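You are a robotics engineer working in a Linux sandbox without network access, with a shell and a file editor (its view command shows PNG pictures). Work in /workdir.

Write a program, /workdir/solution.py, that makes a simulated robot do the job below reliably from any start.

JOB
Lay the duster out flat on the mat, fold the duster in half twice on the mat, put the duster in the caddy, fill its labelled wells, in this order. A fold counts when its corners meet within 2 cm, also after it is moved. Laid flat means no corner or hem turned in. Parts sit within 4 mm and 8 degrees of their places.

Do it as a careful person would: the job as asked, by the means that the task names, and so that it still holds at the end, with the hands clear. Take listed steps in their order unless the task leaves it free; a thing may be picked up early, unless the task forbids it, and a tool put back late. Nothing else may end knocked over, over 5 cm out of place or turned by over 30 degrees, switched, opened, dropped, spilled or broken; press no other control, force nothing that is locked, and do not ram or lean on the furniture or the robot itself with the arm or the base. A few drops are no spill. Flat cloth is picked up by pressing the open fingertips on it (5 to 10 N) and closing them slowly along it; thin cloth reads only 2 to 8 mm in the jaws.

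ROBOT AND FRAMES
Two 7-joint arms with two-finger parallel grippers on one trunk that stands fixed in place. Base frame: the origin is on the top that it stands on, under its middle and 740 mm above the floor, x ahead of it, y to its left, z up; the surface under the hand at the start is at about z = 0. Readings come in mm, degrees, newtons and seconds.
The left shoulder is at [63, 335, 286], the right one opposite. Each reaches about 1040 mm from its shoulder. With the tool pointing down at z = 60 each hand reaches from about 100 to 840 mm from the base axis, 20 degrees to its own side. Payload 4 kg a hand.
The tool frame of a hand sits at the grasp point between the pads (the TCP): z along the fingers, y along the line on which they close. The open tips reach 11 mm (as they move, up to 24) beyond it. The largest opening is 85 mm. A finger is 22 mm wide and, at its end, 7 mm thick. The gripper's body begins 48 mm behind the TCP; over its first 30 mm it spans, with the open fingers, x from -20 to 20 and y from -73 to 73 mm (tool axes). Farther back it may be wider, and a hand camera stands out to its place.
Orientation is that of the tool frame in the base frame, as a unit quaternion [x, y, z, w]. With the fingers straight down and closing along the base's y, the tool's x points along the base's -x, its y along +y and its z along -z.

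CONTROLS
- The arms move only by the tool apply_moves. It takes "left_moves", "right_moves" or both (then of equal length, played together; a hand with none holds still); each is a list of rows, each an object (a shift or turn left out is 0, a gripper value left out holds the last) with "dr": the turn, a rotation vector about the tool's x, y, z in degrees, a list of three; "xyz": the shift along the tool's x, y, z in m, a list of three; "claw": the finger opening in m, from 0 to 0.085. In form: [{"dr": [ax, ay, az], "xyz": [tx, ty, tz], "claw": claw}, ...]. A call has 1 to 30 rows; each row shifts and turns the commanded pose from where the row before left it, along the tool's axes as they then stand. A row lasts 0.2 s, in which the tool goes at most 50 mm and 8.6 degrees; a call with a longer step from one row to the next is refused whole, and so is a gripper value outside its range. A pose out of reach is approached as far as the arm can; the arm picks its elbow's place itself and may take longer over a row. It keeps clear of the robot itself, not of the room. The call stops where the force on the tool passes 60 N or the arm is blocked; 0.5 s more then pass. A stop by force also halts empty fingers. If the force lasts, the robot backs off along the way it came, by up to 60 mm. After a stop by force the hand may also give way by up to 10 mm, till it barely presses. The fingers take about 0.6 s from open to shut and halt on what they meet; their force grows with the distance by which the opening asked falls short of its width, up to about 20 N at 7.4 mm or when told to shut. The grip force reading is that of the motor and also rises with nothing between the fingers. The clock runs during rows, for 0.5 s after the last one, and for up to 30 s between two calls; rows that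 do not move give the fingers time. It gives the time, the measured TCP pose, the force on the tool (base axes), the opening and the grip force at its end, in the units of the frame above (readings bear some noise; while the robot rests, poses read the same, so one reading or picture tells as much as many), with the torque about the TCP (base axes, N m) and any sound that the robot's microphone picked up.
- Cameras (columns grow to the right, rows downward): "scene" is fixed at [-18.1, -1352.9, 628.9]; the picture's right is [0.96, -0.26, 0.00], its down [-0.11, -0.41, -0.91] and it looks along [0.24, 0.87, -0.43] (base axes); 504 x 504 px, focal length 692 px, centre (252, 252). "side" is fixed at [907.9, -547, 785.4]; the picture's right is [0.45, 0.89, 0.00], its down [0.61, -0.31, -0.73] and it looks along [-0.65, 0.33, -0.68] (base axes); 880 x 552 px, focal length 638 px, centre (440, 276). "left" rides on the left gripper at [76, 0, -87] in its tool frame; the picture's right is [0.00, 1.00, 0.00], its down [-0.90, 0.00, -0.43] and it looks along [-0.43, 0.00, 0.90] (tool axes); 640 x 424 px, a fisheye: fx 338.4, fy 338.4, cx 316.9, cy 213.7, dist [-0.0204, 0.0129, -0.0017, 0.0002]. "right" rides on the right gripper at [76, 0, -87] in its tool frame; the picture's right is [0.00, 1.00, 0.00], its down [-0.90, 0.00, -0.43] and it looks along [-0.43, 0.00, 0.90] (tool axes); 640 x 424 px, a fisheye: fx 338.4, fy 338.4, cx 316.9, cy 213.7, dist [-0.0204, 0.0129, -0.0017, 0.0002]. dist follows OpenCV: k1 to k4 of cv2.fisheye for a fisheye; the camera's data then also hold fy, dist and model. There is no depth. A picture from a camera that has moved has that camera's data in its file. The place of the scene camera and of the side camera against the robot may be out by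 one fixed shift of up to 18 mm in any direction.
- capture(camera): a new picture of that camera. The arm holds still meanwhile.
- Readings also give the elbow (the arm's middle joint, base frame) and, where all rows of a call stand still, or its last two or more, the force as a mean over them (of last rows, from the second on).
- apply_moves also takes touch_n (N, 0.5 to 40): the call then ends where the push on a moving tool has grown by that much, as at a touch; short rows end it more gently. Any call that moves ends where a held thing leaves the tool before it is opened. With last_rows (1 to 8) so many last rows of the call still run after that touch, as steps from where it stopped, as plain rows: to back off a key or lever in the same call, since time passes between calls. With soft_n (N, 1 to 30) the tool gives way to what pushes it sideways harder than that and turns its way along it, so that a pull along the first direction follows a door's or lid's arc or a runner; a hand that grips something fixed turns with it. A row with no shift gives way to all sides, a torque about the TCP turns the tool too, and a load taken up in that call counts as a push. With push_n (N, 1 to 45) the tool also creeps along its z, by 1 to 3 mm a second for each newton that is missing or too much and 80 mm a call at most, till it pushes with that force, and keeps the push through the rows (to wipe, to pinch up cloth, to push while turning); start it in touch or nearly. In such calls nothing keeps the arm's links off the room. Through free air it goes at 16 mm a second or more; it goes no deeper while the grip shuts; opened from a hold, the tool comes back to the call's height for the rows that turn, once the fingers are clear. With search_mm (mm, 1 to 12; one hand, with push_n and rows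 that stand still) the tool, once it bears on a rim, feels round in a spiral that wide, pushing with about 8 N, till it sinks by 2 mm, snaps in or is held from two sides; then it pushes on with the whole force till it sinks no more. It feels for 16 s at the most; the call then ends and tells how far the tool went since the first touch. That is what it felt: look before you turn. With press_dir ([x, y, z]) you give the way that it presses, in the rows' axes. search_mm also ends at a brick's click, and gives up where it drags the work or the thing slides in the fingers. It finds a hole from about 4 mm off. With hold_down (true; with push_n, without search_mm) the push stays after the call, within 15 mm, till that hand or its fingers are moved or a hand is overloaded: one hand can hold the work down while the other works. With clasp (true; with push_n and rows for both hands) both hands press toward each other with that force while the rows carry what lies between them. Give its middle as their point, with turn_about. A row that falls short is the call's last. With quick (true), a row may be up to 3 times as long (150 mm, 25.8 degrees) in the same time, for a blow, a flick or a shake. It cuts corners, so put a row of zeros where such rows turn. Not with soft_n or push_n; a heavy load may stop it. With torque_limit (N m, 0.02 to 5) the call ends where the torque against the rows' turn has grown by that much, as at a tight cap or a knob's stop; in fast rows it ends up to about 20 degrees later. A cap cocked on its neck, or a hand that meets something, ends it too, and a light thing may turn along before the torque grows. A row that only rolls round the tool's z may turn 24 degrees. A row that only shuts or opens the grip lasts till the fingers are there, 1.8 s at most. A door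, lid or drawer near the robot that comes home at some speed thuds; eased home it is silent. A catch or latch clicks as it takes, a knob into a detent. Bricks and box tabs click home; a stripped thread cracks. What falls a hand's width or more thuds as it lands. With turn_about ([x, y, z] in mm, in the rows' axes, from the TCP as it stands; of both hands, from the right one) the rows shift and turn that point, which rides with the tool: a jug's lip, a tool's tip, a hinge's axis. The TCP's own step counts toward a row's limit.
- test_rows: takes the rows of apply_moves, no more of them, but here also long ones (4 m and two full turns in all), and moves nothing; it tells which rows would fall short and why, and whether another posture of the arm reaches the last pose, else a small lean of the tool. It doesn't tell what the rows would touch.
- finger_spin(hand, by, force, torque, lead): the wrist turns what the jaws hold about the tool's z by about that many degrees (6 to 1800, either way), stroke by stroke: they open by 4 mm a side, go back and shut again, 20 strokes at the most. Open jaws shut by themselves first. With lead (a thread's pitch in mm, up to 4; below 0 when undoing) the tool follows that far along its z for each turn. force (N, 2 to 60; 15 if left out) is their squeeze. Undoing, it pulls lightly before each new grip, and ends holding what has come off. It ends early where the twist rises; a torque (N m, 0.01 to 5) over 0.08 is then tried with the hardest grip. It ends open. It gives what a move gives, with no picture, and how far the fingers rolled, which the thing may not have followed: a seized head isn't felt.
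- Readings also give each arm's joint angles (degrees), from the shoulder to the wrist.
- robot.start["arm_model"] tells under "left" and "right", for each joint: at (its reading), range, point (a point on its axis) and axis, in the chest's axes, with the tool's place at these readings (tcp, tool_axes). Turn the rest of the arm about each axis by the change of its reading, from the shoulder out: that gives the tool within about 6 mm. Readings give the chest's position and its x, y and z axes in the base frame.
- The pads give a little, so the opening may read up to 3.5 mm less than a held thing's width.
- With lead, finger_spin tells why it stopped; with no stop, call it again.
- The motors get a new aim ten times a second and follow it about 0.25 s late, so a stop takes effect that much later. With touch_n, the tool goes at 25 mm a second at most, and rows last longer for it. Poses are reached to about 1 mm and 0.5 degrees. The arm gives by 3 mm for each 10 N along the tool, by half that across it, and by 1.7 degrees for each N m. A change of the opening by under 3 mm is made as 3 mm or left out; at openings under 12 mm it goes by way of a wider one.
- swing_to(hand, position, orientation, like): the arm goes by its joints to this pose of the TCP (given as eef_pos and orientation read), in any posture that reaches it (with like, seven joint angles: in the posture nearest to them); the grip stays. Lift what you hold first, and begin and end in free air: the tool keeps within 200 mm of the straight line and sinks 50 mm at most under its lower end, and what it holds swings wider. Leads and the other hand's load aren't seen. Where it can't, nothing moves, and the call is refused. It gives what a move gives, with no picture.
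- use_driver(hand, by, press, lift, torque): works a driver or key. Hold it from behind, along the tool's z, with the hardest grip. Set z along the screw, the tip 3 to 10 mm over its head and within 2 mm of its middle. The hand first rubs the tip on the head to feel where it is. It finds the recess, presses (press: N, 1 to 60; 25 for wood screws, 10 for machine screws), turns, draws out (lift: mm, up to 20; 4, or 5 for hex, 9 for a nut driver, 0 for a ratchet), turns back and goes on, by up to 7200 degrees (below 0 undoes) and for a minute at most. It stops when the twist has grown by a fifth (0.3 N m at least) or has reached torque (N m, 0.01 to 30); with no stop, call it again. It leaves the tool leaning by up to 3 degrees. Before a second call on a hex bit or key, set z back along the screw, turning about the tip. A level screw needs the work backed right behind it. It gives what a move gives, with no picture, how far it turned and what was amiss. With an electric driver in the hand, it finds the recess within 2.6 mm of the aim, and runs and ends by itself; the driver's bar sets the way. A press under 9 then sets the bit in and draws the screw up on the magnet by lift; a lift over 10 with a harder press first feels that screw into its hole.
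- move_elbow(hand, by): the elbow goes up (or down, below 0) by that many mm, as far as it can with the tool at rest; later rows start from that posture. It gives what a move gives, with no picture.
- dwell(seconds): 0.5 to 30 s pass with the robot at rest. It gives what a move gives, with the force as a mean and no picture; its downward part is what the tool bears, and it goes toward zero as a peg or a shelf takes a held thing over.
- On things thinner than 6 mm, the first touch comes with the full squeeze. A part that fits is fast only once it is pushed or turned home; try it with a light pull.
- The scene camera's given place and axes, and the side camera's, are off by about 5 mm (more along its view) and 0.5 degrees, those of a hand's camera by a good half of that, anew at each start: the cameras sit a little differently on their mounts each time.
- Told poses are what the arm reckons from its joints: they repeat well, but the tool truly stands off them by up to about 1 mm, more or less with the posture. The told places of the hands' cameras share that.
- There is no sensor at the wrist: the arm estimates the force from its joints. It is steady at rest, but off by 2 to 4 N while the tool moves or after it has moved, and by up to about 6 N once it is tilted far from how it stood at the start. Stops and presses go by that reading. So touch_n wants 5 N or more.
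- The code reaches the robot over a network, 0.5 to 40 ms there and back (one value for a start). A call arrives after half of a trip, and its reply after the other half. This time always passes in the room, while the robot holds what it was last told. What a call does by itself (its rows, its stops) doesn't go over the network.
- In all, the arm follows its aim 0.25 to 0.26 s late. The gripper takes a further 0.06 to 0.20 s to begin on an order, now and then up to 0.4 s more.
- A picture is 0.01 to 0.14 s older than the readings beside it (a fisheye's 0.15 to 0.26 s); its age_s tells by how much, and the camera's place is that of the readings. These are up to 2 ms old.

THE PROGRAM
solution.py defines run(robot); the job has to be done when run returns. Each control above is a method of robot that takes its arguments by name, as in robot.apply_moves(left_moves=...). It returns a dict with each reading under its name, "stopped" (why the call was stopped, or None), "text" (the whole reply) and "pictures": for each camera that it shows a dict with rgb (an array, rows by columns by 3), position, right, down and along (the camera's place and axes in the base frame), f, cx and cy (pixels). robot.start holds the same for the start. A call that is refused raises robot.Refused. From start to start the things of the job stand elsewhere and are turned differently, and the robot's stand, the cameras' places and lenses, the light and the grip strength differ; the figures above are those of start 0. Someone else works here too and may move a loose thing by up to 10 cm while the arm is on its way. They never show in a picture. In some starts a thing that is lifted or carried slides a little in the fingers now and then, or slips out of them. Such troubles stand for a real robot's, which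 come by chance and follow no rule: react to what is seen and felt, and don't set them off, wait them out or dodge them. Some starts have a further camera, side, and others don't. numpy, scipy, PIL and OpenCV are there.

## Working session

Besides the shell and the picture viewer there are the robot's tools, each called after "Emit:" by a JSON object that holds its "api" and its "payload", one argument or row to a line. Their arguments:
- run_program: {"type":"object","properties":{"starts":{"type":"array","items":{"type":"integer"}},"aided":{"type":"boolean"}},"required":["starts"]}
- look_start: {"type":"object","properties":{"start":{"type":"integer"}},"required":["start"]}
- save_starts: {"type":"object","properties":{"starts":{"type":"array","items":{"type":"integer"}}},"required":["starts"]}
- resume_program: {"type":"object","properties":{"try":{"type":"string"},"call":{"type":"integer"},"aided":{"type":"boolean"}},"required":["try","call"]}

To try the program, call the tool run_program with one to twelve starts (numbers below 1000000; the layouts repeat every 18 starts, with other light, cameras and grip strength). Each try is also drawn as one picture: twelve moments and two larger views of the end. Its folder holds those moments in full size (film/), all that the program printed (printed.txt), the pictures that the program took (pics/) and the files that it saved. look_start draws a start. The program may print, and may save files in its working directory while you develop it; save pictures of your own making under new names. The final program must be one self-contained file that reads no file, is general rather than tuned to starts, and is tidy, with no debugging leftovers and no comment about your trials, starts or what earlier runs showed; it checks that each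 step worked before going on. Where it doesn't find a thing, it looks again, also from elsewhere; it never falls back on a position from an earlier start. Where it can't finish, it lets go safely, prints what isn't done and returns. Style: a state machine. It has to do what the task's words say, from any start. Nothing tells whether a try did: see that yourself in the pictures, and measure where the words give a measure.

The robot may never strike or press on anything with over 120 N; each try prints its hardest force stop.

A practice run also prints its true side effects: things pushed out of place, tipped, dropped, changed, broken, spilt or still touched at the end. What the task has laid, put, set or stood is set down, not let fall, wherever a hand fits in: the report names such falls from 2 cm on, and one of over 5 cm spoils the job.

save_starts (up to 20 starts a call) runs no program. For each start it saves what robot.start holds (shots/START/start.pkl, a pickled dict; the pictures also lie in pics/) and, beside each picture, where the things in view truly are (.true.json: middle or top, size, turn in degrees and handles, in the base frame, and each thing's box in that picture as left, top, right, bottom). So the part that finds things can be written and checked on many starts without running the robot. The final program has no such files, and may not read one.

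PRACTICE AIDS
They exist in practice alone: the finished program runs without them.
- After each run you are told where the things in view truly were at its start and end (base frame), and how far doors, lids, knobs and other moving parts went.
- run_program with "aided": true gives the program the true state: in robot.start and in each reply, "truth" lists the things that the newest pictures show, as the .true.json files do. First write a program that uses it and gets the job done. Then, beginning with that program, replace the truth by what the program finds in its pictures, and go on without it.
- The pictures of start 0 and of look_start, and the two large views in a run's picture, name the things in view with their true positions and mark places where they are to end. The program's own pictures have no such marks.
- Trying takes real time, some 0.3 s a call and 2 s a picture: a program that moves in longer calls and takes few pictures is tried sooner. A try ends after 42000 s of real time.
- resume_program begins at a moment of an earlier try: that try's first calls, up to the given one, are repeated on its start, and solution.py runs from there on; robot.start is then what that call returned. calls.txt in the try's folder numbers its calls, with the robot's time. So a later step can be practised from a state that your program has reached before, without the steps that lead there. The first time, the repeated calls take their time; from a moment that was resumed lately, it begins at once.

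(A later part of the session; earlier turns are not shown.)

```bash
cd /workdir && cat src/p5_job.py; cat harness.py; cat build.py
```

```text
# ---------------------------------------------------------------- looking round

HOVER = 155.0                                  # a TCP height at which a hand clears all the items
HEAPED, RUMPLED, OPEN, FLAT, HALVED, QUARTERED, STOWED = range(7)


class Bench:
    """What is known of the things on the bench, and the ways to look at them."""

    def __init__(self, robot):
        self.arms = Arms(robot)
        self.mount = np.zeros(6)
        self.white = np.ones(3)
        self.caddy = None
        self.places = {}            # each item's foot and axis
        self.filled = []            # the items that stand in their wells
        self.stage = HEAPED         # how far the duster has got
        self.shape = None           # the duster as last seen
        self.lead = 45.0            # the heading of the folded duster's closed corner

    def view(self, picture=None):
        picture = picture or self.arms.robot.capture(camera="right")["pictures"]["right"]
        return View(picture, self.arms.frame, self.mount, self.white)

    def view_from(self, *poses, **others):
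        """Take the right hand, open, through the poses and look."""
        self.arms.move(right=[(*pose, 85) for pose in poses], rest=1, slack=40, **others)
        self.arms.raise_elbow("right")
        return self.view()

    def overhead(self, middle, height):
        """The pose from which the picture is centred on a place and the fingers hide little."""
        return by_camera(at(middle, height), down(90, -13))

    def ground(self, points):
        """The height of what a thing rests on at these places."""
        in_tray = np.abs(self.caddy.local(points)[..., :2]).max(-1) < Caddy.TRAY
        return np.where(in_tray, self.heap() - 8, np.where(self.caddy.distance(points) < 0, Caddy.TOP, 0.0))

    def heap(self):
        return {HEAPED: 56.0, STOWED: 22.0}.get(self.stage, 12.0)

    def first_look(self):
        """Find the caddy, learn from its wells how the camera sits, and give the pictures taken."""
        arms = self.arms
        aside = heading_of(arms.place("left") - arms.foot("left")) - 8
        parked = at(arms.foot("left") + along(aside) * 300, 330), down(aside)
        view, out = self.view(), heading_of(arms.place("right") - arms.foot("right"))
        for turn, reach in ((0, 560), (30, 500), (-25, 500), (15, 400)):
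            if find_wells(view):
                break
            view = self.view_from((at(arms.foot("right") + along(out + turn) * reach, 300), down(out + turn)),
                                  left=[parked])
        wells = find_wells(view)
        if not wells:
            raise Trouble("the caddy was not found")
        caddy = Caddy.through(wells)
        row = caddy.place(0, Caddy.ROW)
        out = heading_of(row - arms.foot("right"))
        ahead = out + wrap(caddy.heading - out, 180)
        pictures = [view.picture]
        for turn, height in ((-90, 150), (10, 300), (90, 150)):
            arms.go(right=(at(row, height), down(ahead + turn)), left=parked, rest=1)
            pictures.append(self.view().picture)
        self.mount, misfit = calibrate(pictures, arms.frame)
        wells = find_wells(self.view(pictures[-1]))
        if misfit > 0.8 or not wells:
            raise Trouble("the pictures of the wells do not agree")
        self.white = table_colour([self.view(picture) for picture in pictures[1:]], Caddy.through(wells))
        return pictures

    def find_frame(self, wells_picture):
        """Find the mat and work in its frame from now on; give the picture that showed it."""
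        arms = self.arms
        caddy = Caddy.through(find_wells(self.view(wells_picture)))
        toward = heading_of(caddy.middle)
        for ahead, left, height in ((270, 60, 470), (230, 110, 520), (330, 20, 520)):
            lookout = along(toward) * ahead + along(toward + 90) * left
            view = self.view_from(by_camera(at(lookout, height), down(toward + 90, -13)))
            mat = find_mat(view)
            if mat:
                toward = heading_of(caddy.middle - mat[0])
                arms.frame = Frame(mat[0], toward + wrap(mat[1] - toward, 90))
                self.caddy = Caddy.through(find_wells(self.view(wells_picture)))
                return view.picture
        raise Trouble("the mat was not found")

    def check_caddy(self, view):
        """Make sure from a view, or from others, where the caddy stands; True if it has not moved."""
        empty = [name for name in Caddy.WELLS if name not in self.filled]

        def in_place(view):
            wells = trace_wells(view, self.caddy)
            return sum(span(wells[name], self.caddy.well(name)) < 5 for name in empty if name in wells)

        for side in (None, 0, 70, -70):
            if side is not None:
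                view = self.view_from(self.overhead(self.caddy.place(side - 30, 130), 320))
            wells = {name: place for name, place in find_wells(view, 2).items() if name in empty}
            found = Caddy.through(wells) if len(wells) > 1 else None
            if in_place(view) >= min(2, len(empty)):
                self.caddy = found if len(wells) > 2 else self.caddy
                return True
            if found and abs(wrap(found.heading - self.caddy.heading)) < 45:
                for name in self.filled:
                    self.places[name] = at(found.well(name), Caddy.FLOOR), UP
                self.caddy = found
                return False
        raise Trouble("the caddy was not found")

    def find_items(self, views):
        """Find the items that are not in their wells, from more sides where the views leave doubt."""
        lookouts = [by_camera([470, 0, 340], down(10, 8)), by_camera([420, 150, 360], down(-60, 5)),
                    self.overhead([220, 60], 470), by_camera([560, 200, 330], down(20, 0)),
                    by_camera([330, -60, 330], down(70, 0))]
        missing = [name for name in ITEMS if name not in self.filled]
        for count, lookout in enumerate(lookouts):
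            views.append(self.view_from(lookout))
            for name in list(missing) if len(views) > 2 else ():
                foot, axis, score, lead = find_item(views[-3:], ITEMS[name], np.array([330.0, 80, 0]), 360, self.ground)
                if score > 0.33 and lead > 0.1 - 0.03 * count:
                    self.places[name] = foot, axis
                    missing.remove(name)
            if not missing:
                return
        raise Trouble(f"the {missing[0]} was not found")


# ---------------------------------------------------------------- moving the items

SPOTS = [np.array([u, v, 0.0]) for u in range(590, 220, -24) for v in range(-70, 330, 24)]


def in_the_way(foot):
    """Whether a thing at this place would hinder the work with the duster."""
    return foot[0] < 335 or foot[1] < 250


def upright_pose(hold, foot, camera):
    """The hand's pose in which an item, held so, stands on a place."""
    rot = down(camera, math.degrees(math.atan2(-hold[1][0], -hold[1][2])))
    return foot - rot.apply(hold[0]), rot


class Porter(Bench):
    """Takes the items with the right hand, carries them and stands them down.

    A hold is an item's foot and axis in the tool frame.
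    """

    def posts(self, but):
        """The things that the hand has to keep clear of, as upright posts."""
        posts = [(self.arms.foot("right"), 55, 340), (self.arms.frame.from_base([0, 0, 0]), 80, 900)]
        for name, (foot, axis) in self.places.items():
            item = ITEMS[name]
            if name != but and axis[2] > 0.7:
                posts.append((foot, item.width / 2, foot[2] + item.height + 2))
            elif name != but:
                posts += [(foot + axis * item.height * share, item.width / 2 + 4, foot[2] + item.width / 2)
                          for share in (0.1, 0.37, 0.63, 0.9)]
        return posts

    def room_at(self, pose, name, gap, hold=None):
        """How much room the right hand has at a pose, with the item in it if a hold is given."""
        hand = pose[0] + pose[1].apply(hand_points(round(gap)))
        load = [pose[0] + pose[1].apply(item_points(ITEMS[name], *hold))] if hold else []
        return min(room(np.vstack([hand, *load]), self.posts(name), self.caddy, self.heap()), hand[:, 2].min() + 14)

    def can_be_at(self, pose, name, least):
        """Whether the open hand has this much room at a pose, and gets there from above."""
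        return (self.room_at(pose, name, ITEMS[name].width + 20) > least
                and all(self.arms.reaches("right", (place, pose[1])) for place in (pose[0], at(pose[0], HOVER))))

    def grasps(self, name, for_well):
        """The ways to take an item, as (cost, pose)."""
        item, (foot, axis) = ITEMS[name], self.places[name]
        out = heading_of(foot - self.arms.foot("right"))
        if axis[2] > 0.7:
            best = self.caddy.heading + 20 if for_well else out
            return [(0.12 * lean + 0.02 * abs(wrap(out + turn - best)),
                     (foot + UP * item.grip, down(out + turn, lean)))
                    for lean in ((0,) if for_well else (0, 10, 20, 28, 36)) for turn in range(-135, 136, 15)]
        choices = []
        for lean, bank, side, share in itertools.product(range(-24, 45, 8), (0, -12, 12), (0, 180), (0.53, 0.68, 0.33)):
            rot = tip_over(heading_of(axis) + 90, bank) * down(heading_of(axis) + side, lean, heading_of(axis))
            middle = foot + axis * min(item.height * share, item.grip)
            floor = foot[2] - item.width / 2 + 3 + (item.width / 2 + 14) * abs(rot.apply([0, 1, 0])[2])
            back = max(0.0, (by_tips(at(middle, floor), rot, item.width)[0][2] - middle[2]) / -rot.apply(UP)[2])
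            cost = 0.2 * abs(lean - 28) + 0.3 * abs(bank) + side / 30 + 30 * abs(share - 0.53)
            choices.append((cost, (middle - rot.apply(UP) * back, rot)))
        return choices

    def grasp_pose(self, name, least, for_well=False):
        gap = ITEMS[name].width + 20
        choices = [(cost - min(self.room_at(pose, name, gap), 16), pose) for cost, pose in self.grasps(name, for_well)]
        return next((pose for _, pose in sorted(choices, key=lambda choice: choice[0])
                     if self.can_be_at(pose, name, least)), None)

    def free_spots(self, name):
        """Places where an item can stand, the best first."""
        others = self.posts(name)
        here = self.arms.place("right")
        free = [spot for spot in SPOTS if self.caddy.distance(spot) > 62
                and all(span(spot, foot) > radius + 52 for foot, radius, _ in others)]
        if self.stage == STOWED:
            return sorted(free, key=lambda spot: span(spot, here))
        return sorted(free, key=lambda spot: span(spot, here) + 2000 if in_the_way(spot)
                      else 2 * abs(spot[1] - min(310, 560 - spot[0] / 2)) - spot[0])

    def spot_pose(self, name, hold):
        """A pose in which the held item stands on a free place, or failing that lies there easy to take."""
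        arms = self.arms
        start = arms.pose("right")
        camera = attitude(start[1])[0]
        turns = sorted(range(-180, 180, 15), key=abs)
        spots = self.free_spots(name)
        standing = (upright_pose(hold, spot, camera + turn) for spot in spots for turn in turns)
        headings = (heading_of(spots[0] - arms.foot("right")) + side for side in (100, -100, 130, -130))
        yaws = [Rotation.from_euler("z", heading - heading_of(start[1].apply(hold[1])), degrees=True)
                for heading in headings]
        lying = ((at(spot, ITEMS[name].width / 2) - (yaw * start[1]).apply(hold[0] + hold[1] * 50), yaw * start[1])
                 for spot in spots if spot[1] < 280 for yaw in yaws)
        for pose in itertools.chain(standing, lying):
            if self.can_be_at(pose, name, 8) and self.room_at(pose, name, ITEMS[name].width, hold) > 12:
                way = arms.between("right", start, pose)
                if all(arms.reaches("right", way(share)) for share in (0.3, 0.55, 0.8)):
                    return pose
        raise Trouble(f"there is no free place for the {name}")

    def sight(self, name, grasp):
        """Look at an item from above the pose to take it in; True if it is where it was thought to be."""
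        item, (foot, axis) = ITEMS[name], self.places[name]
        above = at(grasp[0], HOVER + foot[2]), grasp[1]
        aside = above[0] + at(grasp[1].apply([50, 0, 0]), 0), grasp[1]
        roomy = self.room_at(aside, name, 85) > 10 and self.arms.reaches("right", aside)
        find = find_standing if axis[2] > 0.7 else find_lying
        middle = foot + axis * item.height / 2
        *place, score = find([self.view_from(aside if roomy else above)], item, middle, 110, self.ground)
        if score < 0.22:
            raise Trouble(f"the {name} is not where it was")
        self.places[name] = tuple(place)
        return span(place[0], foot) < 9 and place[1] @ axis > 0.98

    def take(self, name, pose):
        """Lower the hand round an item, grip it and give the hold."""
        arms, item = self.arms, ITEMS[name]
        arms.move(right=[(at(pose[0], HOVER + self.places[name][0][2]), pose[1], item.width + 20)])
        if arms.go(right=pose, step=10, touch_n=15):
            raise Trouble(f"the hand met something at the {name}")
        arms.go(right=pose)
        arms.go(right=(None, None, 0), rest=1)
        foot, axis = self.places[name]
        place, rot = arms.pose("right")
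        flat = np.array([1, 0, 1])
        hold = rot.inv().apply(foot - place) * flat, unit(rot.inv().apply(axis) * flat)
        return self.check_hold(name, hold)[0]

    def check_hold(self, name, hold):
        """Look how the item sits in the fingers; give the hold, whether it is as it was, and the view."""
        if abs(self.arms.gap("right") - ITEMS[name].width) > 5:
            raise Trouble(f"the {name} is not in the hand")
        view = self.view()
        seen = find_held(view, ITEMS[name], self.arms.pose("right"), hold)
        same = np.linalg.norm(seen[0] - hold[0]) < 4 and seen[1] @ hold[1] > math.cos(math.radians(4))
        return hold if same else seen, same, view

    def carry(self, name, hold, end):
        """Carry the held item to a little above a pose, as low as the things on the way allow."""
        arms, item = self.arms, ITEMS[name]
        start = arms.pose("right")
        base = max(start[0][2], end[0][2]) + 18
        bends = [np.array([u, v, 0.0]) for u in (230, 290, 360, 450) for v in (0, 120, 220, 290)]

        def length(bend):
            return span(start[0], bend) + span(bend, end[0])

        heights = (0, 24), (0, 10), (24, 10), (60, 10), (110, 10)
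        for (lift, margin), bend in itertools.product(heights, [None, *sorted(bends, key=length)[:9]]):
            way = [(at(place, base + lift), rot) for place, rot in (start, end)]
            if bend is not None:
                turned = arms.between("right", *way)(span(start[0], bend) / length(bend))[1]
                way.insert(1, (at(bend, base + lift), turned))
            least = min(margin, *(self.room_at(pose, name, item.width, hold) - 1 for pose in (way[0], way[-1])))
            if all(self.room_at(arms.between("right", *leg)(share), name, item.width, hold) > least
                   for leg in zip(way, way[1:]) for share in np.linspace(0, 1, 14)):
                break
        arms.move(right=[*way, (end[0] + UP * 18, end[1])], step=22, rest=1)

    def let_go(self, name):
        arms = self.arms
        arms.go(right=(None, None, ITEMS[name].width + 18), rest=1)
        arms.go(right=(at(arms.place("right"), HOVER), None), step=30)

    def stand_down(self, name, hold):
        """Stand the held item on a free place."""
        arms = self.arms
        pose = self.spot_pose(name, hold)
        self.carry(name, hold, pose)
        spot, upright = pose[0] + pose[1].apply(hold[0]), pose[1].apply(hold[1])[2] > 0.7
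        for _ in range(3):
            hold, same, _ = self.check_hold(name, hold)
            if same or not upright:
                break
            pose = upright_pose(hold, spot, attitude(pose[1])[0])
            arms.move(right=[(arms.place("right") + UP * 8, None), (pose[0] + UP * 12, pose[1])], step=15, rest=1)
        if not arms.go(right=(pose[0] + UP, pose[1]), step=5, touch_n=12):
            arms.settle("right")
        place, rot = arms.pose("right")
        self.places[name] = place + rot.apply(hold[0]), UP if upright else rot.apply(hold[1])
        self.let_go(name)

    def insert(self, name, hold):
        """Stand the held item in its well; False if it has slid in the fingers on the way."""
        arms, caddy, item = self.arms, self.caddy, ITEMS[name]
        beside = at(caddy.well(name) + along(caddy.heading + 90) * (50 + item.width / 2), 0)
        self.carry(name, hold, upright_pose(hold, beside, caddy.heading))
        hold, same, view = self.check_hold(name, hold)
        well = trace_disc(view, caddy.well(name), Caddy.WELLS[name][1])
        if not same or well is None:
            self.stand_down(name, hold)
            return False
        place, rot = upright_pose(hold, well, caddy.heading)
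        arms.move(right=[(at(arms.place("right"), place[2] + 14), rot), (place + UP * 14, rot)], step=15, rest=1)
        hold, same, _ = self.check_hold(name, hold)
        if not same:
            self.stand_down(name, hold)
            return False
        for height in (7, 4):
            arms.go(right=(place + UP * height, rot))
        seated = place[2] - Caddy.TOP + Caddy.FLOOR
        for _ in range(2):
            arms.go(right=(at(place, seated - 2), rot), step=4, touch_n=8)
            if arms.place("right")[2] > seated + 8:
                arms.call("apply_moves", right_moves=[{}] * 3, push_n=9, search_mm=5)
            if arms.place("right")[2] < seated + 8:
                self.places[name] = at(well, Caddy.FLOOR), UP
                self.let_go(name)
                return True
            arms.go(right=(place + UP * 5, rot))
        self.stand_down(name, self.check_hold(name, hold)[0])
        return False
import sys,glob,os,pickle,re
# usage: build.py final | dev [harness] [state.pkl]
parts=''.join(open(f).read().rstrip('\n')+'\n\n\n' for f in sorted(glob.glob('/workdir/src/p*.py'))).rstrip('\n')+'\n'
open('/workdir/main.py','w').write(parts)
if sys.argv[1]=='final': out=parts
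else:
    out=parts+'\n\n'+open('/workdir/src/harness.py').read()
    st=open(sys.argv[3],'rb').read() if len(sys.argv)>3 else None
    out+=f'\nSTATE={st!r}\n'
    if len(sys.argv)>2 and sys.argv[2]!='-': out+=open(sys.argv[2]).read()
open('/workdir/solution.py','w').write(out)
compile(out,'solution.py','exec')cat: harness.py: No such file or directory
```

```bash
cd /workdir && cat src/p1_core.py; cat src/harness.py; cat r2.sh l2.sh lg.sh sc.sh cl.sh f2.sh
```

```text
"""Lay the duster flat, fold it twice, put it in the caddy and fill the caddy's wells.

Lengths are in mm and angles in degrees.  Once the mat has been found, places are given in the
mat's frame: the origin is its middle, u runs along an edge toward the caddy, v to the left of
that, z up.  Headings count from u toward v.
"""
import collections
import dataclasses
import functools
import itertools
import math

import cv2
import numpy as np
from scipy import ndimage, optimize
from scipy.spatial.transform import Rotation

UP = np.array([0.0, 0.0, 1.0])
HANDS = ("left", "right")
CAMERA = np.array([76.0, 0.0, -87.0])      # a hand camera in its tool frame
WRIST = 310.0                              # from the TCP back to the wrist
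MAT_TOP = 2.0
CLOTH = 360.0                              # the duster's side
CLOTH_STIFFNESS = 0.4                      # N per mm, between two hands that stretch it
WALL = 425.0                               # the hands stay at lower v than this


class Trouble(Exception):
    """A step did not go as it should."""


# ---------------------------------------------------------------- geometry

def along(heading):
    """The level unit vector with this heading."""
    return np.array([math.cos(math.radians(heading)), math.sin(math.radians(heading)), 0.0])


def heading_of(vector):
    return math.degrees(math.atan2(vector[1], vector[0]))


def wrap(angle, period=360.0):
    return (angle + period / 2) % period - period / 2


def at(point, z):
    """The point moved to height z."""
    return np.array([point[0], point[1], z], float)


def span(a, b):
    """The level distance between two points."""
    return math.hypot(a[0] - b[0], a[1] - b[1])


def tip_over(toward, angle):
    return Rotation.from_rotvec(along(toward + 90) * math.radians(angle))


def down(camera, lean=0.0, toward=None):
    """Fingers down, the camera on the side given by a heading, the wrist leaning to another."""
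    upright = Rotation.from_euler("z", camera + 180, degrees=True) * Rotation.from_quat([0, 1, 0, 0])
    return tip_over(camera if toward is None else toward, lean) * upright


def attitude(rot):
    """The camera's heading, and the lean as a rotation vector in axes turned by that heading."""
    fingers = rot.apply(UP)
    lean = tip_over(heading_of(-fingers), math.degrees(math.atan2(span(fingers, UP), -fingers[2])))
    camera = heading_of((lean.inv() * rot).apply([1, 0, 0]))
    return camera, Rotation.from_euler("z", -camera, degrees=True).apply(lean.as_rotvec())


def by_tips(tips, rot, gap=0.0):
    """The pose that has the lowest edge of the fingertips at a point."""
    beyond = math.sqrt(57.5 ** 2 - (gap / 2 - 5.5) ** 2) - 33
    tcp = np.asarray(tips, float) - rot.apply(UP) * beyond + UP * 11 * abs(rot.apply([1, 0, 0])[2])
    return tcp, rot


def by_camera(place, rot):
    """The pose that has the hand's camera at a point."""
    return np.asarray(place, float) - rot.apply(CAMERA), rot


class Frame:
    """A level frame, given in the base frame."""

    def __init__(self, origin=(0, 0, 0), heading=0.0):
        self.origin = at(origin, 0)
        self.turn = Rotation.from_euler("z", heading, degrees=True)

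    def to_base(self, point):
        return self.origin + self.turn.apply(np.asarray(point, float))

    def from_base(self, point):
        return self.turn.inv().apply(np.asarray(point, float) - self.origin)


# ---------------------------------------------------------------- arms

class Chain:
    """The joints of one arm, in the base frame."""

    def __init__(self, model, chest):
        self.zero = np.array(model["at"])
        self.limits = np.array(model["range"])
        self.points = np.array(model["point"]) + chest
        self.axes = np.array(model["axis"]) / np.linalg.norm(model["axis"], axis=1)[:, None]
        self.tcp = np.array(model["tcp"]) + chest
        self.tool = Rotation.from_matrix(np.array(model["tool_axes"]).T).as_matrix()

    def forward(self, angles):
        rot, shift, points, axes = np.eye(3), np.zeros(3), [], []
        for point, axis, angle in zip(self.points, self.axes, angles - self.zero):
            points.append(rot @ point + shift)
            axes.append(rot @ axis)
            turn = cv2.Rodrigues(axes[-1] * math.radians(angle))[0]
            rot, shift = turn @ rot, turn @ (shift - points[-1]) + points[-1]
        return rot @ self.tcp + shift, rot @ self.tool, np.array(points), np.array(axes)

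    def solve(self, place, rot):
        """Joint angles with the elbow up, and by how much they miss the pose."""
        out = heading_of(place - rot.apply(UP) * WRIST - self.points[0])
        sign = np.sign(self.axes[0][2])
        angles = np.array([sign * out, 20, 0, 100, 0, 60, -sign * wrap(out - heading_of(rot.apply([1, 0, 0])))])
        goal = rot.as_matrix()
        for _ in range(60):
            tcp, tool, points, axes = self.forward(angles)
            miss = np.r_[place - tcp, 300 * cv2.Rodrigues(goal @ tool.T)[0].ravel()]
            jacobian = np.vstack([np.cross(axes, tcp - points).T, 300 * axes.T])
            inverse = jacobian.T @ np.linalg.inv(jacobian @ jacobian.T + 100 * np.eye(6))
            elbow_up = np.array([0, 0, -0.5 * math.radians(angles[2]), 0, 0, 0, 0])
            change = inverse @ miss + elbow_up - inverse @ (jacobian @ elbow_up)
            change *= min(1.0, 0.4 / max(np.abs(change).max(), 1e-9))
            angles = np.clip(angles + np.degrees(change), self.limits[:, 0], self.limits[:, 1])
            if np.abs(change).max() < 1e-3:
                break
        return angles, np.linalg.norm(miss)


class Arms:
    """Both arms, moved by poses in the work frame."""

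    def __init__(self, robot):
        self.robot = robot
        self.now = robot.start
        self.frame = Frame()
        chest = np.array(robot.start["chest position"])
        self.chains = {hand: Chain(robot.start["arm_model"][hand], chest) for hand in HANDS}

    def pose(self, hand):
        return (self.frame.from_base(self.now[hand + "_eef_pos"]),
                self.frame.turn.inv() * Rotation.from_quat(self.now[hand + "_orientation"]))

    def place(self, hand):
        return self.pose(hand)[0]

    def gap(self, hand):
        return self.now[hand + "_finger_gap"]

    def force(self, hand):
        return self.frame.turn.inv().apply(self.now[hand + "_wrist_force"])

    def foot(self, hand):
        return at(self.frame.from_base(self.chains[hand].points[0]), 0)

    def posture(self, hand, pose):
        return self.chains[hand].solve(self.frame.to_base(pose[0]), self.frame.turn * pose[1])

    def call(self, name, **arguments):
        try:
            self.now = getattr(self.robot, name)(**arguments)
        except self.robot.Refused as refusal:
            raise Trouble(f"a move was refused: {refusal}") from refusal
        return self.now["stopped"]

    def between(self, hand, start, end):
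        """The way from one pose to another, as a function of 0 to 1, rolling as the wrist allows."""
        (camera0, lean0), (camera1, lean1) = attitude(start[1]), attitude(end[1])
        out0, out1 = (heading_of(p - rot.apply(UP) * WRIST - self.foot(hand)) for p, rot in (start, end))
        roll = wrap(out1 - out0) + wrap(camera1 - out1) - wrap(camera0 - out0)
        if abs(wrap(roll)) < 60:
            roll = wrap(roll)

        def pose(share):
            camera = camera0 + roll * share
            lean = Rotation.from_euler("z", camera, degrees=True).apply(lean0 + (lean1 - lean0) * share)
            return start[0] + (end[0] - start[0]) * share, Rotation.from_rotvec(lean) * down(camera)
        return pose

    def move(self, step=45.0, rest=0, slack=12.0, **arguments):
        """Take the hands through lists of (place, rotation[, gap]); None keeps what was.

        Returns True where a touch that was asked for ended the move.
        """
        ways = {hand: arguments.pop(hand) for hand in HANDS if hand in arguments}
        ends = {hand: self.pose(hand) for hand in ways}
        rows = {hand: [] for hand in ways}
        for stage in zip(*ways.values()):
            legs, count = {}, 1
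            for hand, (place, rot, *gap) in zip(ways, stage):
                start = ends[hand]
                ends[hand] = (start[0] if place is None else np.asarray(place, float),
                              start[1] if rot is None else rot)
                leg = self.between(hand, start, ends[hand])
                rate = max((leg(s)[1].inv() * leg(s + 0.01)[1]).magnitude() for s in (0, 0.5, 0.99)) * 100
                count = max(count, math.ceil(np.linalg.norm(ends[hand][0] - start[0]) / step),
                            math.ceil(math.degrees(rate) / 8.2))
                legs[hand] = leg, {"claw": gap[0] / 1000} if gap else {}
            for hand, (leg, claw) in legs.items():
                poses = [leg(i / count) for i in range(count + 1)]
                rows[hand] += [{"xyz": (rot0.inv().apply(place1 - place0) / 1000).tolist(),
                                "dr": (rot0.inv() * rot1).as_rotvec(degrees=True).tolist(), **claw}
                               for (place0, rot0), (place1, rot1) in zip(poses, poses[1:])]
        rows = {hand: some + [{}] * rest for hand, some in rows.items()}
        for first in range(0, len(next(iter(rows.values()))), 30):
            part = {hand + "_moves": some[first:first + 30] for hand, some in rows.items()}
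            stopped = self.call("apply_moves", **part, **arguments)
            if stopped and "as much as was asked" in stopped:
                return True
            if stopped:
                raise Trouble(f"a move was stopped: {stopped}")
        for hand, (place, rot) in ends.items():
            reached, turned = self.pose(hand)
            if np.linalg.norm(reached - place) > slack or (turned.inv() * rot).magnitude() > 0.15:
                raise Trouble("a move fell short of its pose")
        return False

    def go(self, **arguments):
        """Like move, with one pose for a hand."""
        return self.move(**{key: [value] if key in HANDS else value for key, value in arguments.items()})

    def shift(self, **arguments):
        """Like go, with a shift for a hand."""
        return self.go(**{key: (self.place(key) + value, None) if key in HANDS else value
                          for key, value in arguments.items()})

    def jaws(self, **gaps):
        """Set the openings, and wait till the fingers stand."""
        self.go(**{hand: (None, None, gap) for hand, gap in gaps.items()}, rest=1)
        self.await_fingers(gaps)

    def await_fingers(self, gaps):
        for _ in range(3):
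            before = {hand: self.gap(hand) for hand in gaps}
            if all(abs(before[hand] - gap) < 4 for hand, gap in gaps.items()):
                break
            self.call("dwell", seconds=0.5)
            if all(abs(before[hand] - self.gap(hand)) < 0.5 for hand in gaps):
                break

    def pinch(self, hands, opening, push=6.0, inward=None):
        """Press the open fingertips on cloth and shut them slowly.

        With inward, the hand follows so that only the outer finger slides, in that direction.
        """
        gaps = [opening, *np.arange(opening - 5.5, 11.9, -5.5), 0.0]
        arguments = {}
        for hand in hands:
            to_tool = self.pose(hand)[1].inv()
            follow = np.zeros(3) if inward is None else to_tool.apply(inward) / 2000
            closing = [{"claw": gap / 1000, "xyz": (follow * (wider - gap)).tolist()}
                       for wider, gap in zip(gaps, gaps[1:])]
            arguments[hand + "_moves"] = [{}] * 3 + closing + [{}] * 3
            if len(hands) == 1:
                arguments["press_dir"] = to_tool.apply(-UP).tolist()
        stopped = self.call("apply_moves", push_n=push, **arguments)
        if stopped:
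            raise Trouble(f"a pinch was stopped: {stopped}")

    def drag(self, **shifts):
        """Press the fingertips on cloth and draw it along by a shift for each hand."""
        count = int(max(map(np.linalg.norm, shifts.values())) / 6) + 1
        steps = {hand: self.pose(hand)[1].inv().apply(shift) / count / 1000 for hand, shift in shifts.items()}
        rows = {hand + "_moves": [{}] * 3 + [{"xyz": step.tolist()}] * count + [{}] for hand, step in steps.items()}
        stopped = self.call("apply_moves", push_n=5, **rows)
        if stopped:
            raise Trouble(f"a stroke was stopped: {stopped}")

    def tauten(self, most):
        """Draw the right hand away from the left till the cloth between them pulls; give the slack there was."""
        start = self.place("right")
        away = unit(at(start - self.place("left"), 0) * [0, 1, 0])
        self.call("dwell", seconds=1.0)
        rest = self.force("left")
        for distance in range(6, most + 1, 6):
            self.go(right=(start + away * distance, None), rest=4)
            pull = (self.force("left") - rest) @ away
            if pull > 3:
                return distance - pull / CLOTH_STIFFNESS
        raise Trouble("the cloth between the hands did not tauten")

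    def settle(self, hand):
        """Sink gently till what the hand holds bears on something."""
        downward = self.pose(hand)[1].inv().apply(-UP).tolist()
        for _ in range(3):
            before = self.place(hand)[2]
            self.call("apply_moves", **{hand + "_moves": [{}]}, push_n=6, press_dir=downward)
            if before - self.place(hand)[2] < 50:
                break

    def swing(self, hand, pose):
        """Go to a pose by the joints, into the posture with the elbow up."""
        stopped = self.call("swing_to", hand=hand, position=self.frame.to_base(pose[0]).tolist(),
                            orientation=(self.frame.turn * pose[1]).as_quat().tolist(),
                            like=self.posture(hand, pose)[0].tolist())
        if stopped:
            raise Trouble(f"a swing was stopped: {stopped}")

    def raise_elbow(self, hand, allowed=45):
        """Bring an elbow that has sunk to one side back up, in free air."""
        if abs(self.now[hand + "_joint angles"][2]) > allowed:
            self.swing(hand, self.pose(hand))

    def reaches(self, hand, pose):
        """Whether the arm has this pose well within its range."""
        chain = self.chains[hand]
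        wrist = self.frame.to_base(pose[0] - pose[1].apply(UP) * WRIST)
        if not 262 < np.linalg.norm(wrist - chain.points[1]) < 722:
            return False
        angles, miss = self.posture(hand, pose)
        room = np.minimum(angles - chain.limits[:, 0], chain.limits[:, 1] - angles)
        return miss < 3 and bool(np.all(room > [5, 5, 5, 2, 5, 8, 18]))
import pickle, time, json, traceback
STATE=None
_log=open('log.txt','w')
def log(*a): print(*a,file=_log,flush=True)
np.set_printoptions(precision=1,suppress=True,linewidth=200)
_UV=Frame((110,-103,0),-45)
class Spy:
    def __init__(s,r): s.r=r; s.start=r.start; s.Refused=r.Refused; s.n=0; s.last=r.start; s.truth={}; s.note(r.start)
    def note(s,L):
        for t in L.get('truth') or []: s.truth[t['name']+('_top' if 'top' in t else '')]=t
    def __getattr__(s,name):
        def f(**kw):
            if time.time()-T0>LIMIT or s.n>900: raise SystemError('harness limit')
            try: L=getattr(s.r,name)(**kw)
            except s.r.Refused as e:
                log('REFUSED',name,e); raise
            s.n+=1; s.note(L)
            if name=='capture':
                log(f'#{s.n} capture',kw['camera'],_dust(L)); _items(L,s)
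                if False: json.dump(L['truth'],open(f'truth_{s.n:03d}.json','w'))
                return L
            if name=='test_rows': log(f'#{s.n} test',L['text'][:300]); return L
            s.last=L
            hs=[h for h in HANDS if h+'_moves' in kw or kw.get('hand')==h] or HANDS
            for h in hs:
                log(f"#{s.n} t={L['clock']:.1f} {name[:2]} {h[0]} {_UV.from_base(L[h+'_eef_pos'])} F={_UV.turn.inv().apply(L[h+'_wrist_force'])} gap={L[h+'_finger_gap']} J={np.round(L[h+'_joint angles']).astype(int)}",L['stopped'] or '')
            ex=[l for l in L['text'].split('\n') if not re.match(r'(clock|left_|right_|chest|truth)',l)]
            ex=' '.join(ex).strip()
            if ex: log('     >',ex[:400])
            d=_dust(L)
            if d and d!=getattr(s,'_d',None) : log('     ',d)
            s.__dict__['_d']=d
            return L
        if name.startswith('_'): raise AttributeError(name)
        return f
import re
def _items(L,s):
    seen=s.__dict__.setdefault('_i',{})
    for t in L.get('truth') or []:
        if any(k in t['name'] for k in('oil','polish','grease','brush')) or t['name']=='caddy' and 'centre' in t:
            now=(_UV.from_base(t['centre']),t.get('tilt',0)); was=seen.get(t['name'])
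            if was is None or np.abs(was[0]-now[0]).max()>2 or abs(was[1]-now[1])>2: log('      true',t['name'],now[0],'tilt',now[1]); seen[t['name']]=now
def _dust(L):
    for t in L.get('truth') or []:
        if t['name']=='duster':
            c=np.array(t['own_corners']);d=c[:,None]-c[None]
            return f"own {np.round(_UV.from_base(c)).astype(int).tolist()} D {np.linalg.norm(d[...,:2],axis=-1).max():.0f}/{np.linalg.norm(d,axis=-1).max():.0f} open {t['lies_open']} top {t['top_z']}"
    return ''
STOP=None; FIRST=None; NOREC=True
def _wrap(name):
    f=globals()[name]
    def g(*a,**k):
        r=f(*a,**k)
        if name=='find_cloth' and r is not None: log('   cloth',np.round(r.corners[:,:2]).astype(int).tolist(),'sides',r.sides,'area',round(r.area/360**2,3),'blunt',r.bluntness)
        elif name in('find_standing','find_lying'): log('  ',name[5:],a[1].width,r[0],round(heading_of(r[1])),round(r[2],2))
        elif name=='find_held': log('   held',a[1].width,r[0],'was',a[3][0],'tilt',round(math.degrees(math.atan2(r[1][0],-r[1][2])-math.atan2(a[3][1][0],-a[3][1][2])),1))
        elif name=='trace_disc':
            if sys._getframe(1).f_code.co_name not in('<dictcomp>','trace_wells'): log('   disc',a[1],r)
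        else: log('  ',name,r)
        return r
    globals()[name]=g
import sys
for _n in('find_cloth','cloth_tip','find_standing','find_lying','find_held','trace_disc','calibrate','find_mat'): _wrap(_n)
_tauten=Arms.tauten
def _t(self,*a):
    r=_tauten(self,*a); log('   tauten',round(r,1)); return r
Arms.tauten=_t
def _dump(job):
    d={k:v for k,v in job.__dict__.items() if k not in('arms',)}
    def pl(v): return ('obj',type(v).__name__,v.__dict__) if type(v).__name__ in('Caddy','Shape') else v
    return {k:pl(v) for k,v in d.items()},job.arms.frame.__dict__,job.model
def make(robot):
    robot=Spy(robot); state='survey'
    if STATE:
        state,n,(d,fr,model)=pickle.loads(STATE); robot.start.update(model); robot.n=n
    job=Job(robot); job.model={k:robot.start[k] for k in('arm_model','chest position')}
    if STATE:
        for k,v in d.items():
            if isinstance(v,tuple) and v and isinstance(v[0],str) and v[0]=='obj': o=object.__new__(globals()[v[1]]); o.__dict__=v[2]; v=o
            setattr(job,k,v)
        job.arms.frame.__dict__=fr
        if 'lead' not in d and job.stage: job.stage+=1
    for nm in [n for n in STATES if hasattr(job,n)]:
        def w(f=getattr(job,nm),nm=nm):
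            log(f'== {nm} after call {robot.n} rt={time.time()-T0:.0f} cpu={time.process_time():.0f}')
            d=_dump(job); d=({k:v for k,v in d[0].items() if not callable(v) and k!='troubles'},)+d[1:]
            pickle.dump((nm,robot.n,d),open(f'state_{robot.n:03d}_{nm}.pkl','wb'))
            if nm==STOP or nm=='recover' and STOP and NOREC: return 'done'
            try: return f()
            except Trouble as t:
                log('!! TROUBLE',t)
                for c in ('side','right'):
                    if SNAP and c in CAMS: robot.capture(camera=c)
                raise
        setattr(job,nm,w)
    return job,FIRST or state
SNAP=False; LIMIT=2600; CAMS=['right']
STATES=['recover','survey','park','smooth','lay_anew','check','spread','fold_once','fold_twice','put_in','fill']
T0=time.time()
def run(robot):
    if 'side' in robot.start.get('pictures',{}) or STATE: CAMS.append('side')
    job,state=make(robot)
    try: job.run(state)
    except Trouble: pass
    except Exception: log(traceback.format_exc())
    log(f'== end rt={time.time()-T0:.0f}')
def resume(robot,n=None):
    CAMS.append('side'); job,state=make(robot); job.arms.robot.n=n or job.arms.robot.n; return job,job.arms
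def guarded(f):
    def run(robot):
        try: f(robot)
        except Exception: log(traceback.format_exc())
    return run
# build for a fold-2 resume: r2.sh RUN CALL [stop]
python build.py dev - $(ls runs/$1/state_$(printf %03d $2)_*.pkl | tail -1) && sed -i "s/^STOP=None/STOP=\"${3:-put_in}\"/" solution.py
# compact fold-2 trace: corners, top, gaps
for r in "$@"; do echo "--- $r"; awk '/== fold_twice/{p=1} /== (put_in|recover|end)/{if(p)exit} p{ if($0~/ ap l /){l=$0; sub(/.*gap=/,"",l); sub(/ .*/,"",l)} if($0~/ ap r /){r=$0; sub(/.*ap r /,"",r); g=r; sub(/ F=.*/,"",r); sub(/.*gap=/,"",g); sub(/ .*/,"",g)} if($0~/own \[\[/&&$0!~/capture/){o=$0; sub(/.*own /,"",o); sub(/ open [0-9.]*/,"",o); print " " o " L" l " R" g " " r} if($0~/PAT|^!!|cloth_tip|cloth \[/)print }' runs/$r/log.txt | sed -E 's/, /,/g; s/ +/ /g; s/\[ /[/g'; done
r=${1:-$(ls runs | tail -1)}; grep -v -E 'joints allow|true' runs/$r/log.txt | sed -E 's/ +/ /g; s/\[ /[/g; s/, /,/g; s/J=\[[^]]*\]//; s/ open.*//' | cut -c1-140
# cloth summary: last own-corner reading before each cloth finding / state
for r in "$@"; do echo "--- $r"; awk '/own \[\[/{sub(/.*own /,""); o=$0} /^   cloth \[/{gsub(/ +/," "); print "   saw" substr($0,7); print "   own " o} /^==/{if($2!="park"&&$2!="fill")print $2,$5,$6} /^!!/{print}' runs/$r/log.txt | sed -E 's/, /,/g; s/\[ /[/g; s/ open.*//; s/area.*blunt/b/' | cut -c1-170; done
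R=${1:-$(ls runs | tail -1)}; grep -v -E 'joints allow|true' runs/$R/log.txt | sed -E 's/ +/ /g; s/\[ /[/g; s/, /,/g; s/J=\[[^]]*\]//; s/ open.*//; s/F=\[[^]]*\]//' | grep -v -E 'capture (scene|side)' | cut -c1-140
# fold-2 summary: corners at captures and at the end
for r in "$@"; do echo "--- $r"; awk '/== fold_twice/{p=1} /== (put_in|end)/{if(p&&!q){print "   END " o; q=1}} p&&!q{ if($0~/own \[\[/){o=$0; sub(/.*own /,"",o); sub(/ open.*/,"",o)} if($0~/ ap l /){l=$0; sub(/.*gap=/,"",l); sub(/ .*/,"",l)} if($0~/ ap r /){r=$0; sub(/.*ap r /,"",r); g=r; sub(/ F=.*/,"",r); sub(/.*gap=/,"",g); sub(/ .*/,"",g)} if($0~/capture right/)print "   " o " L" l " R" g " " r; if($0~/tauten|^!!/)print }' runs/$r/log.txt | sed -E 's/, /,/g; s/ +/ /g; s/\[ /[/g'; done
```

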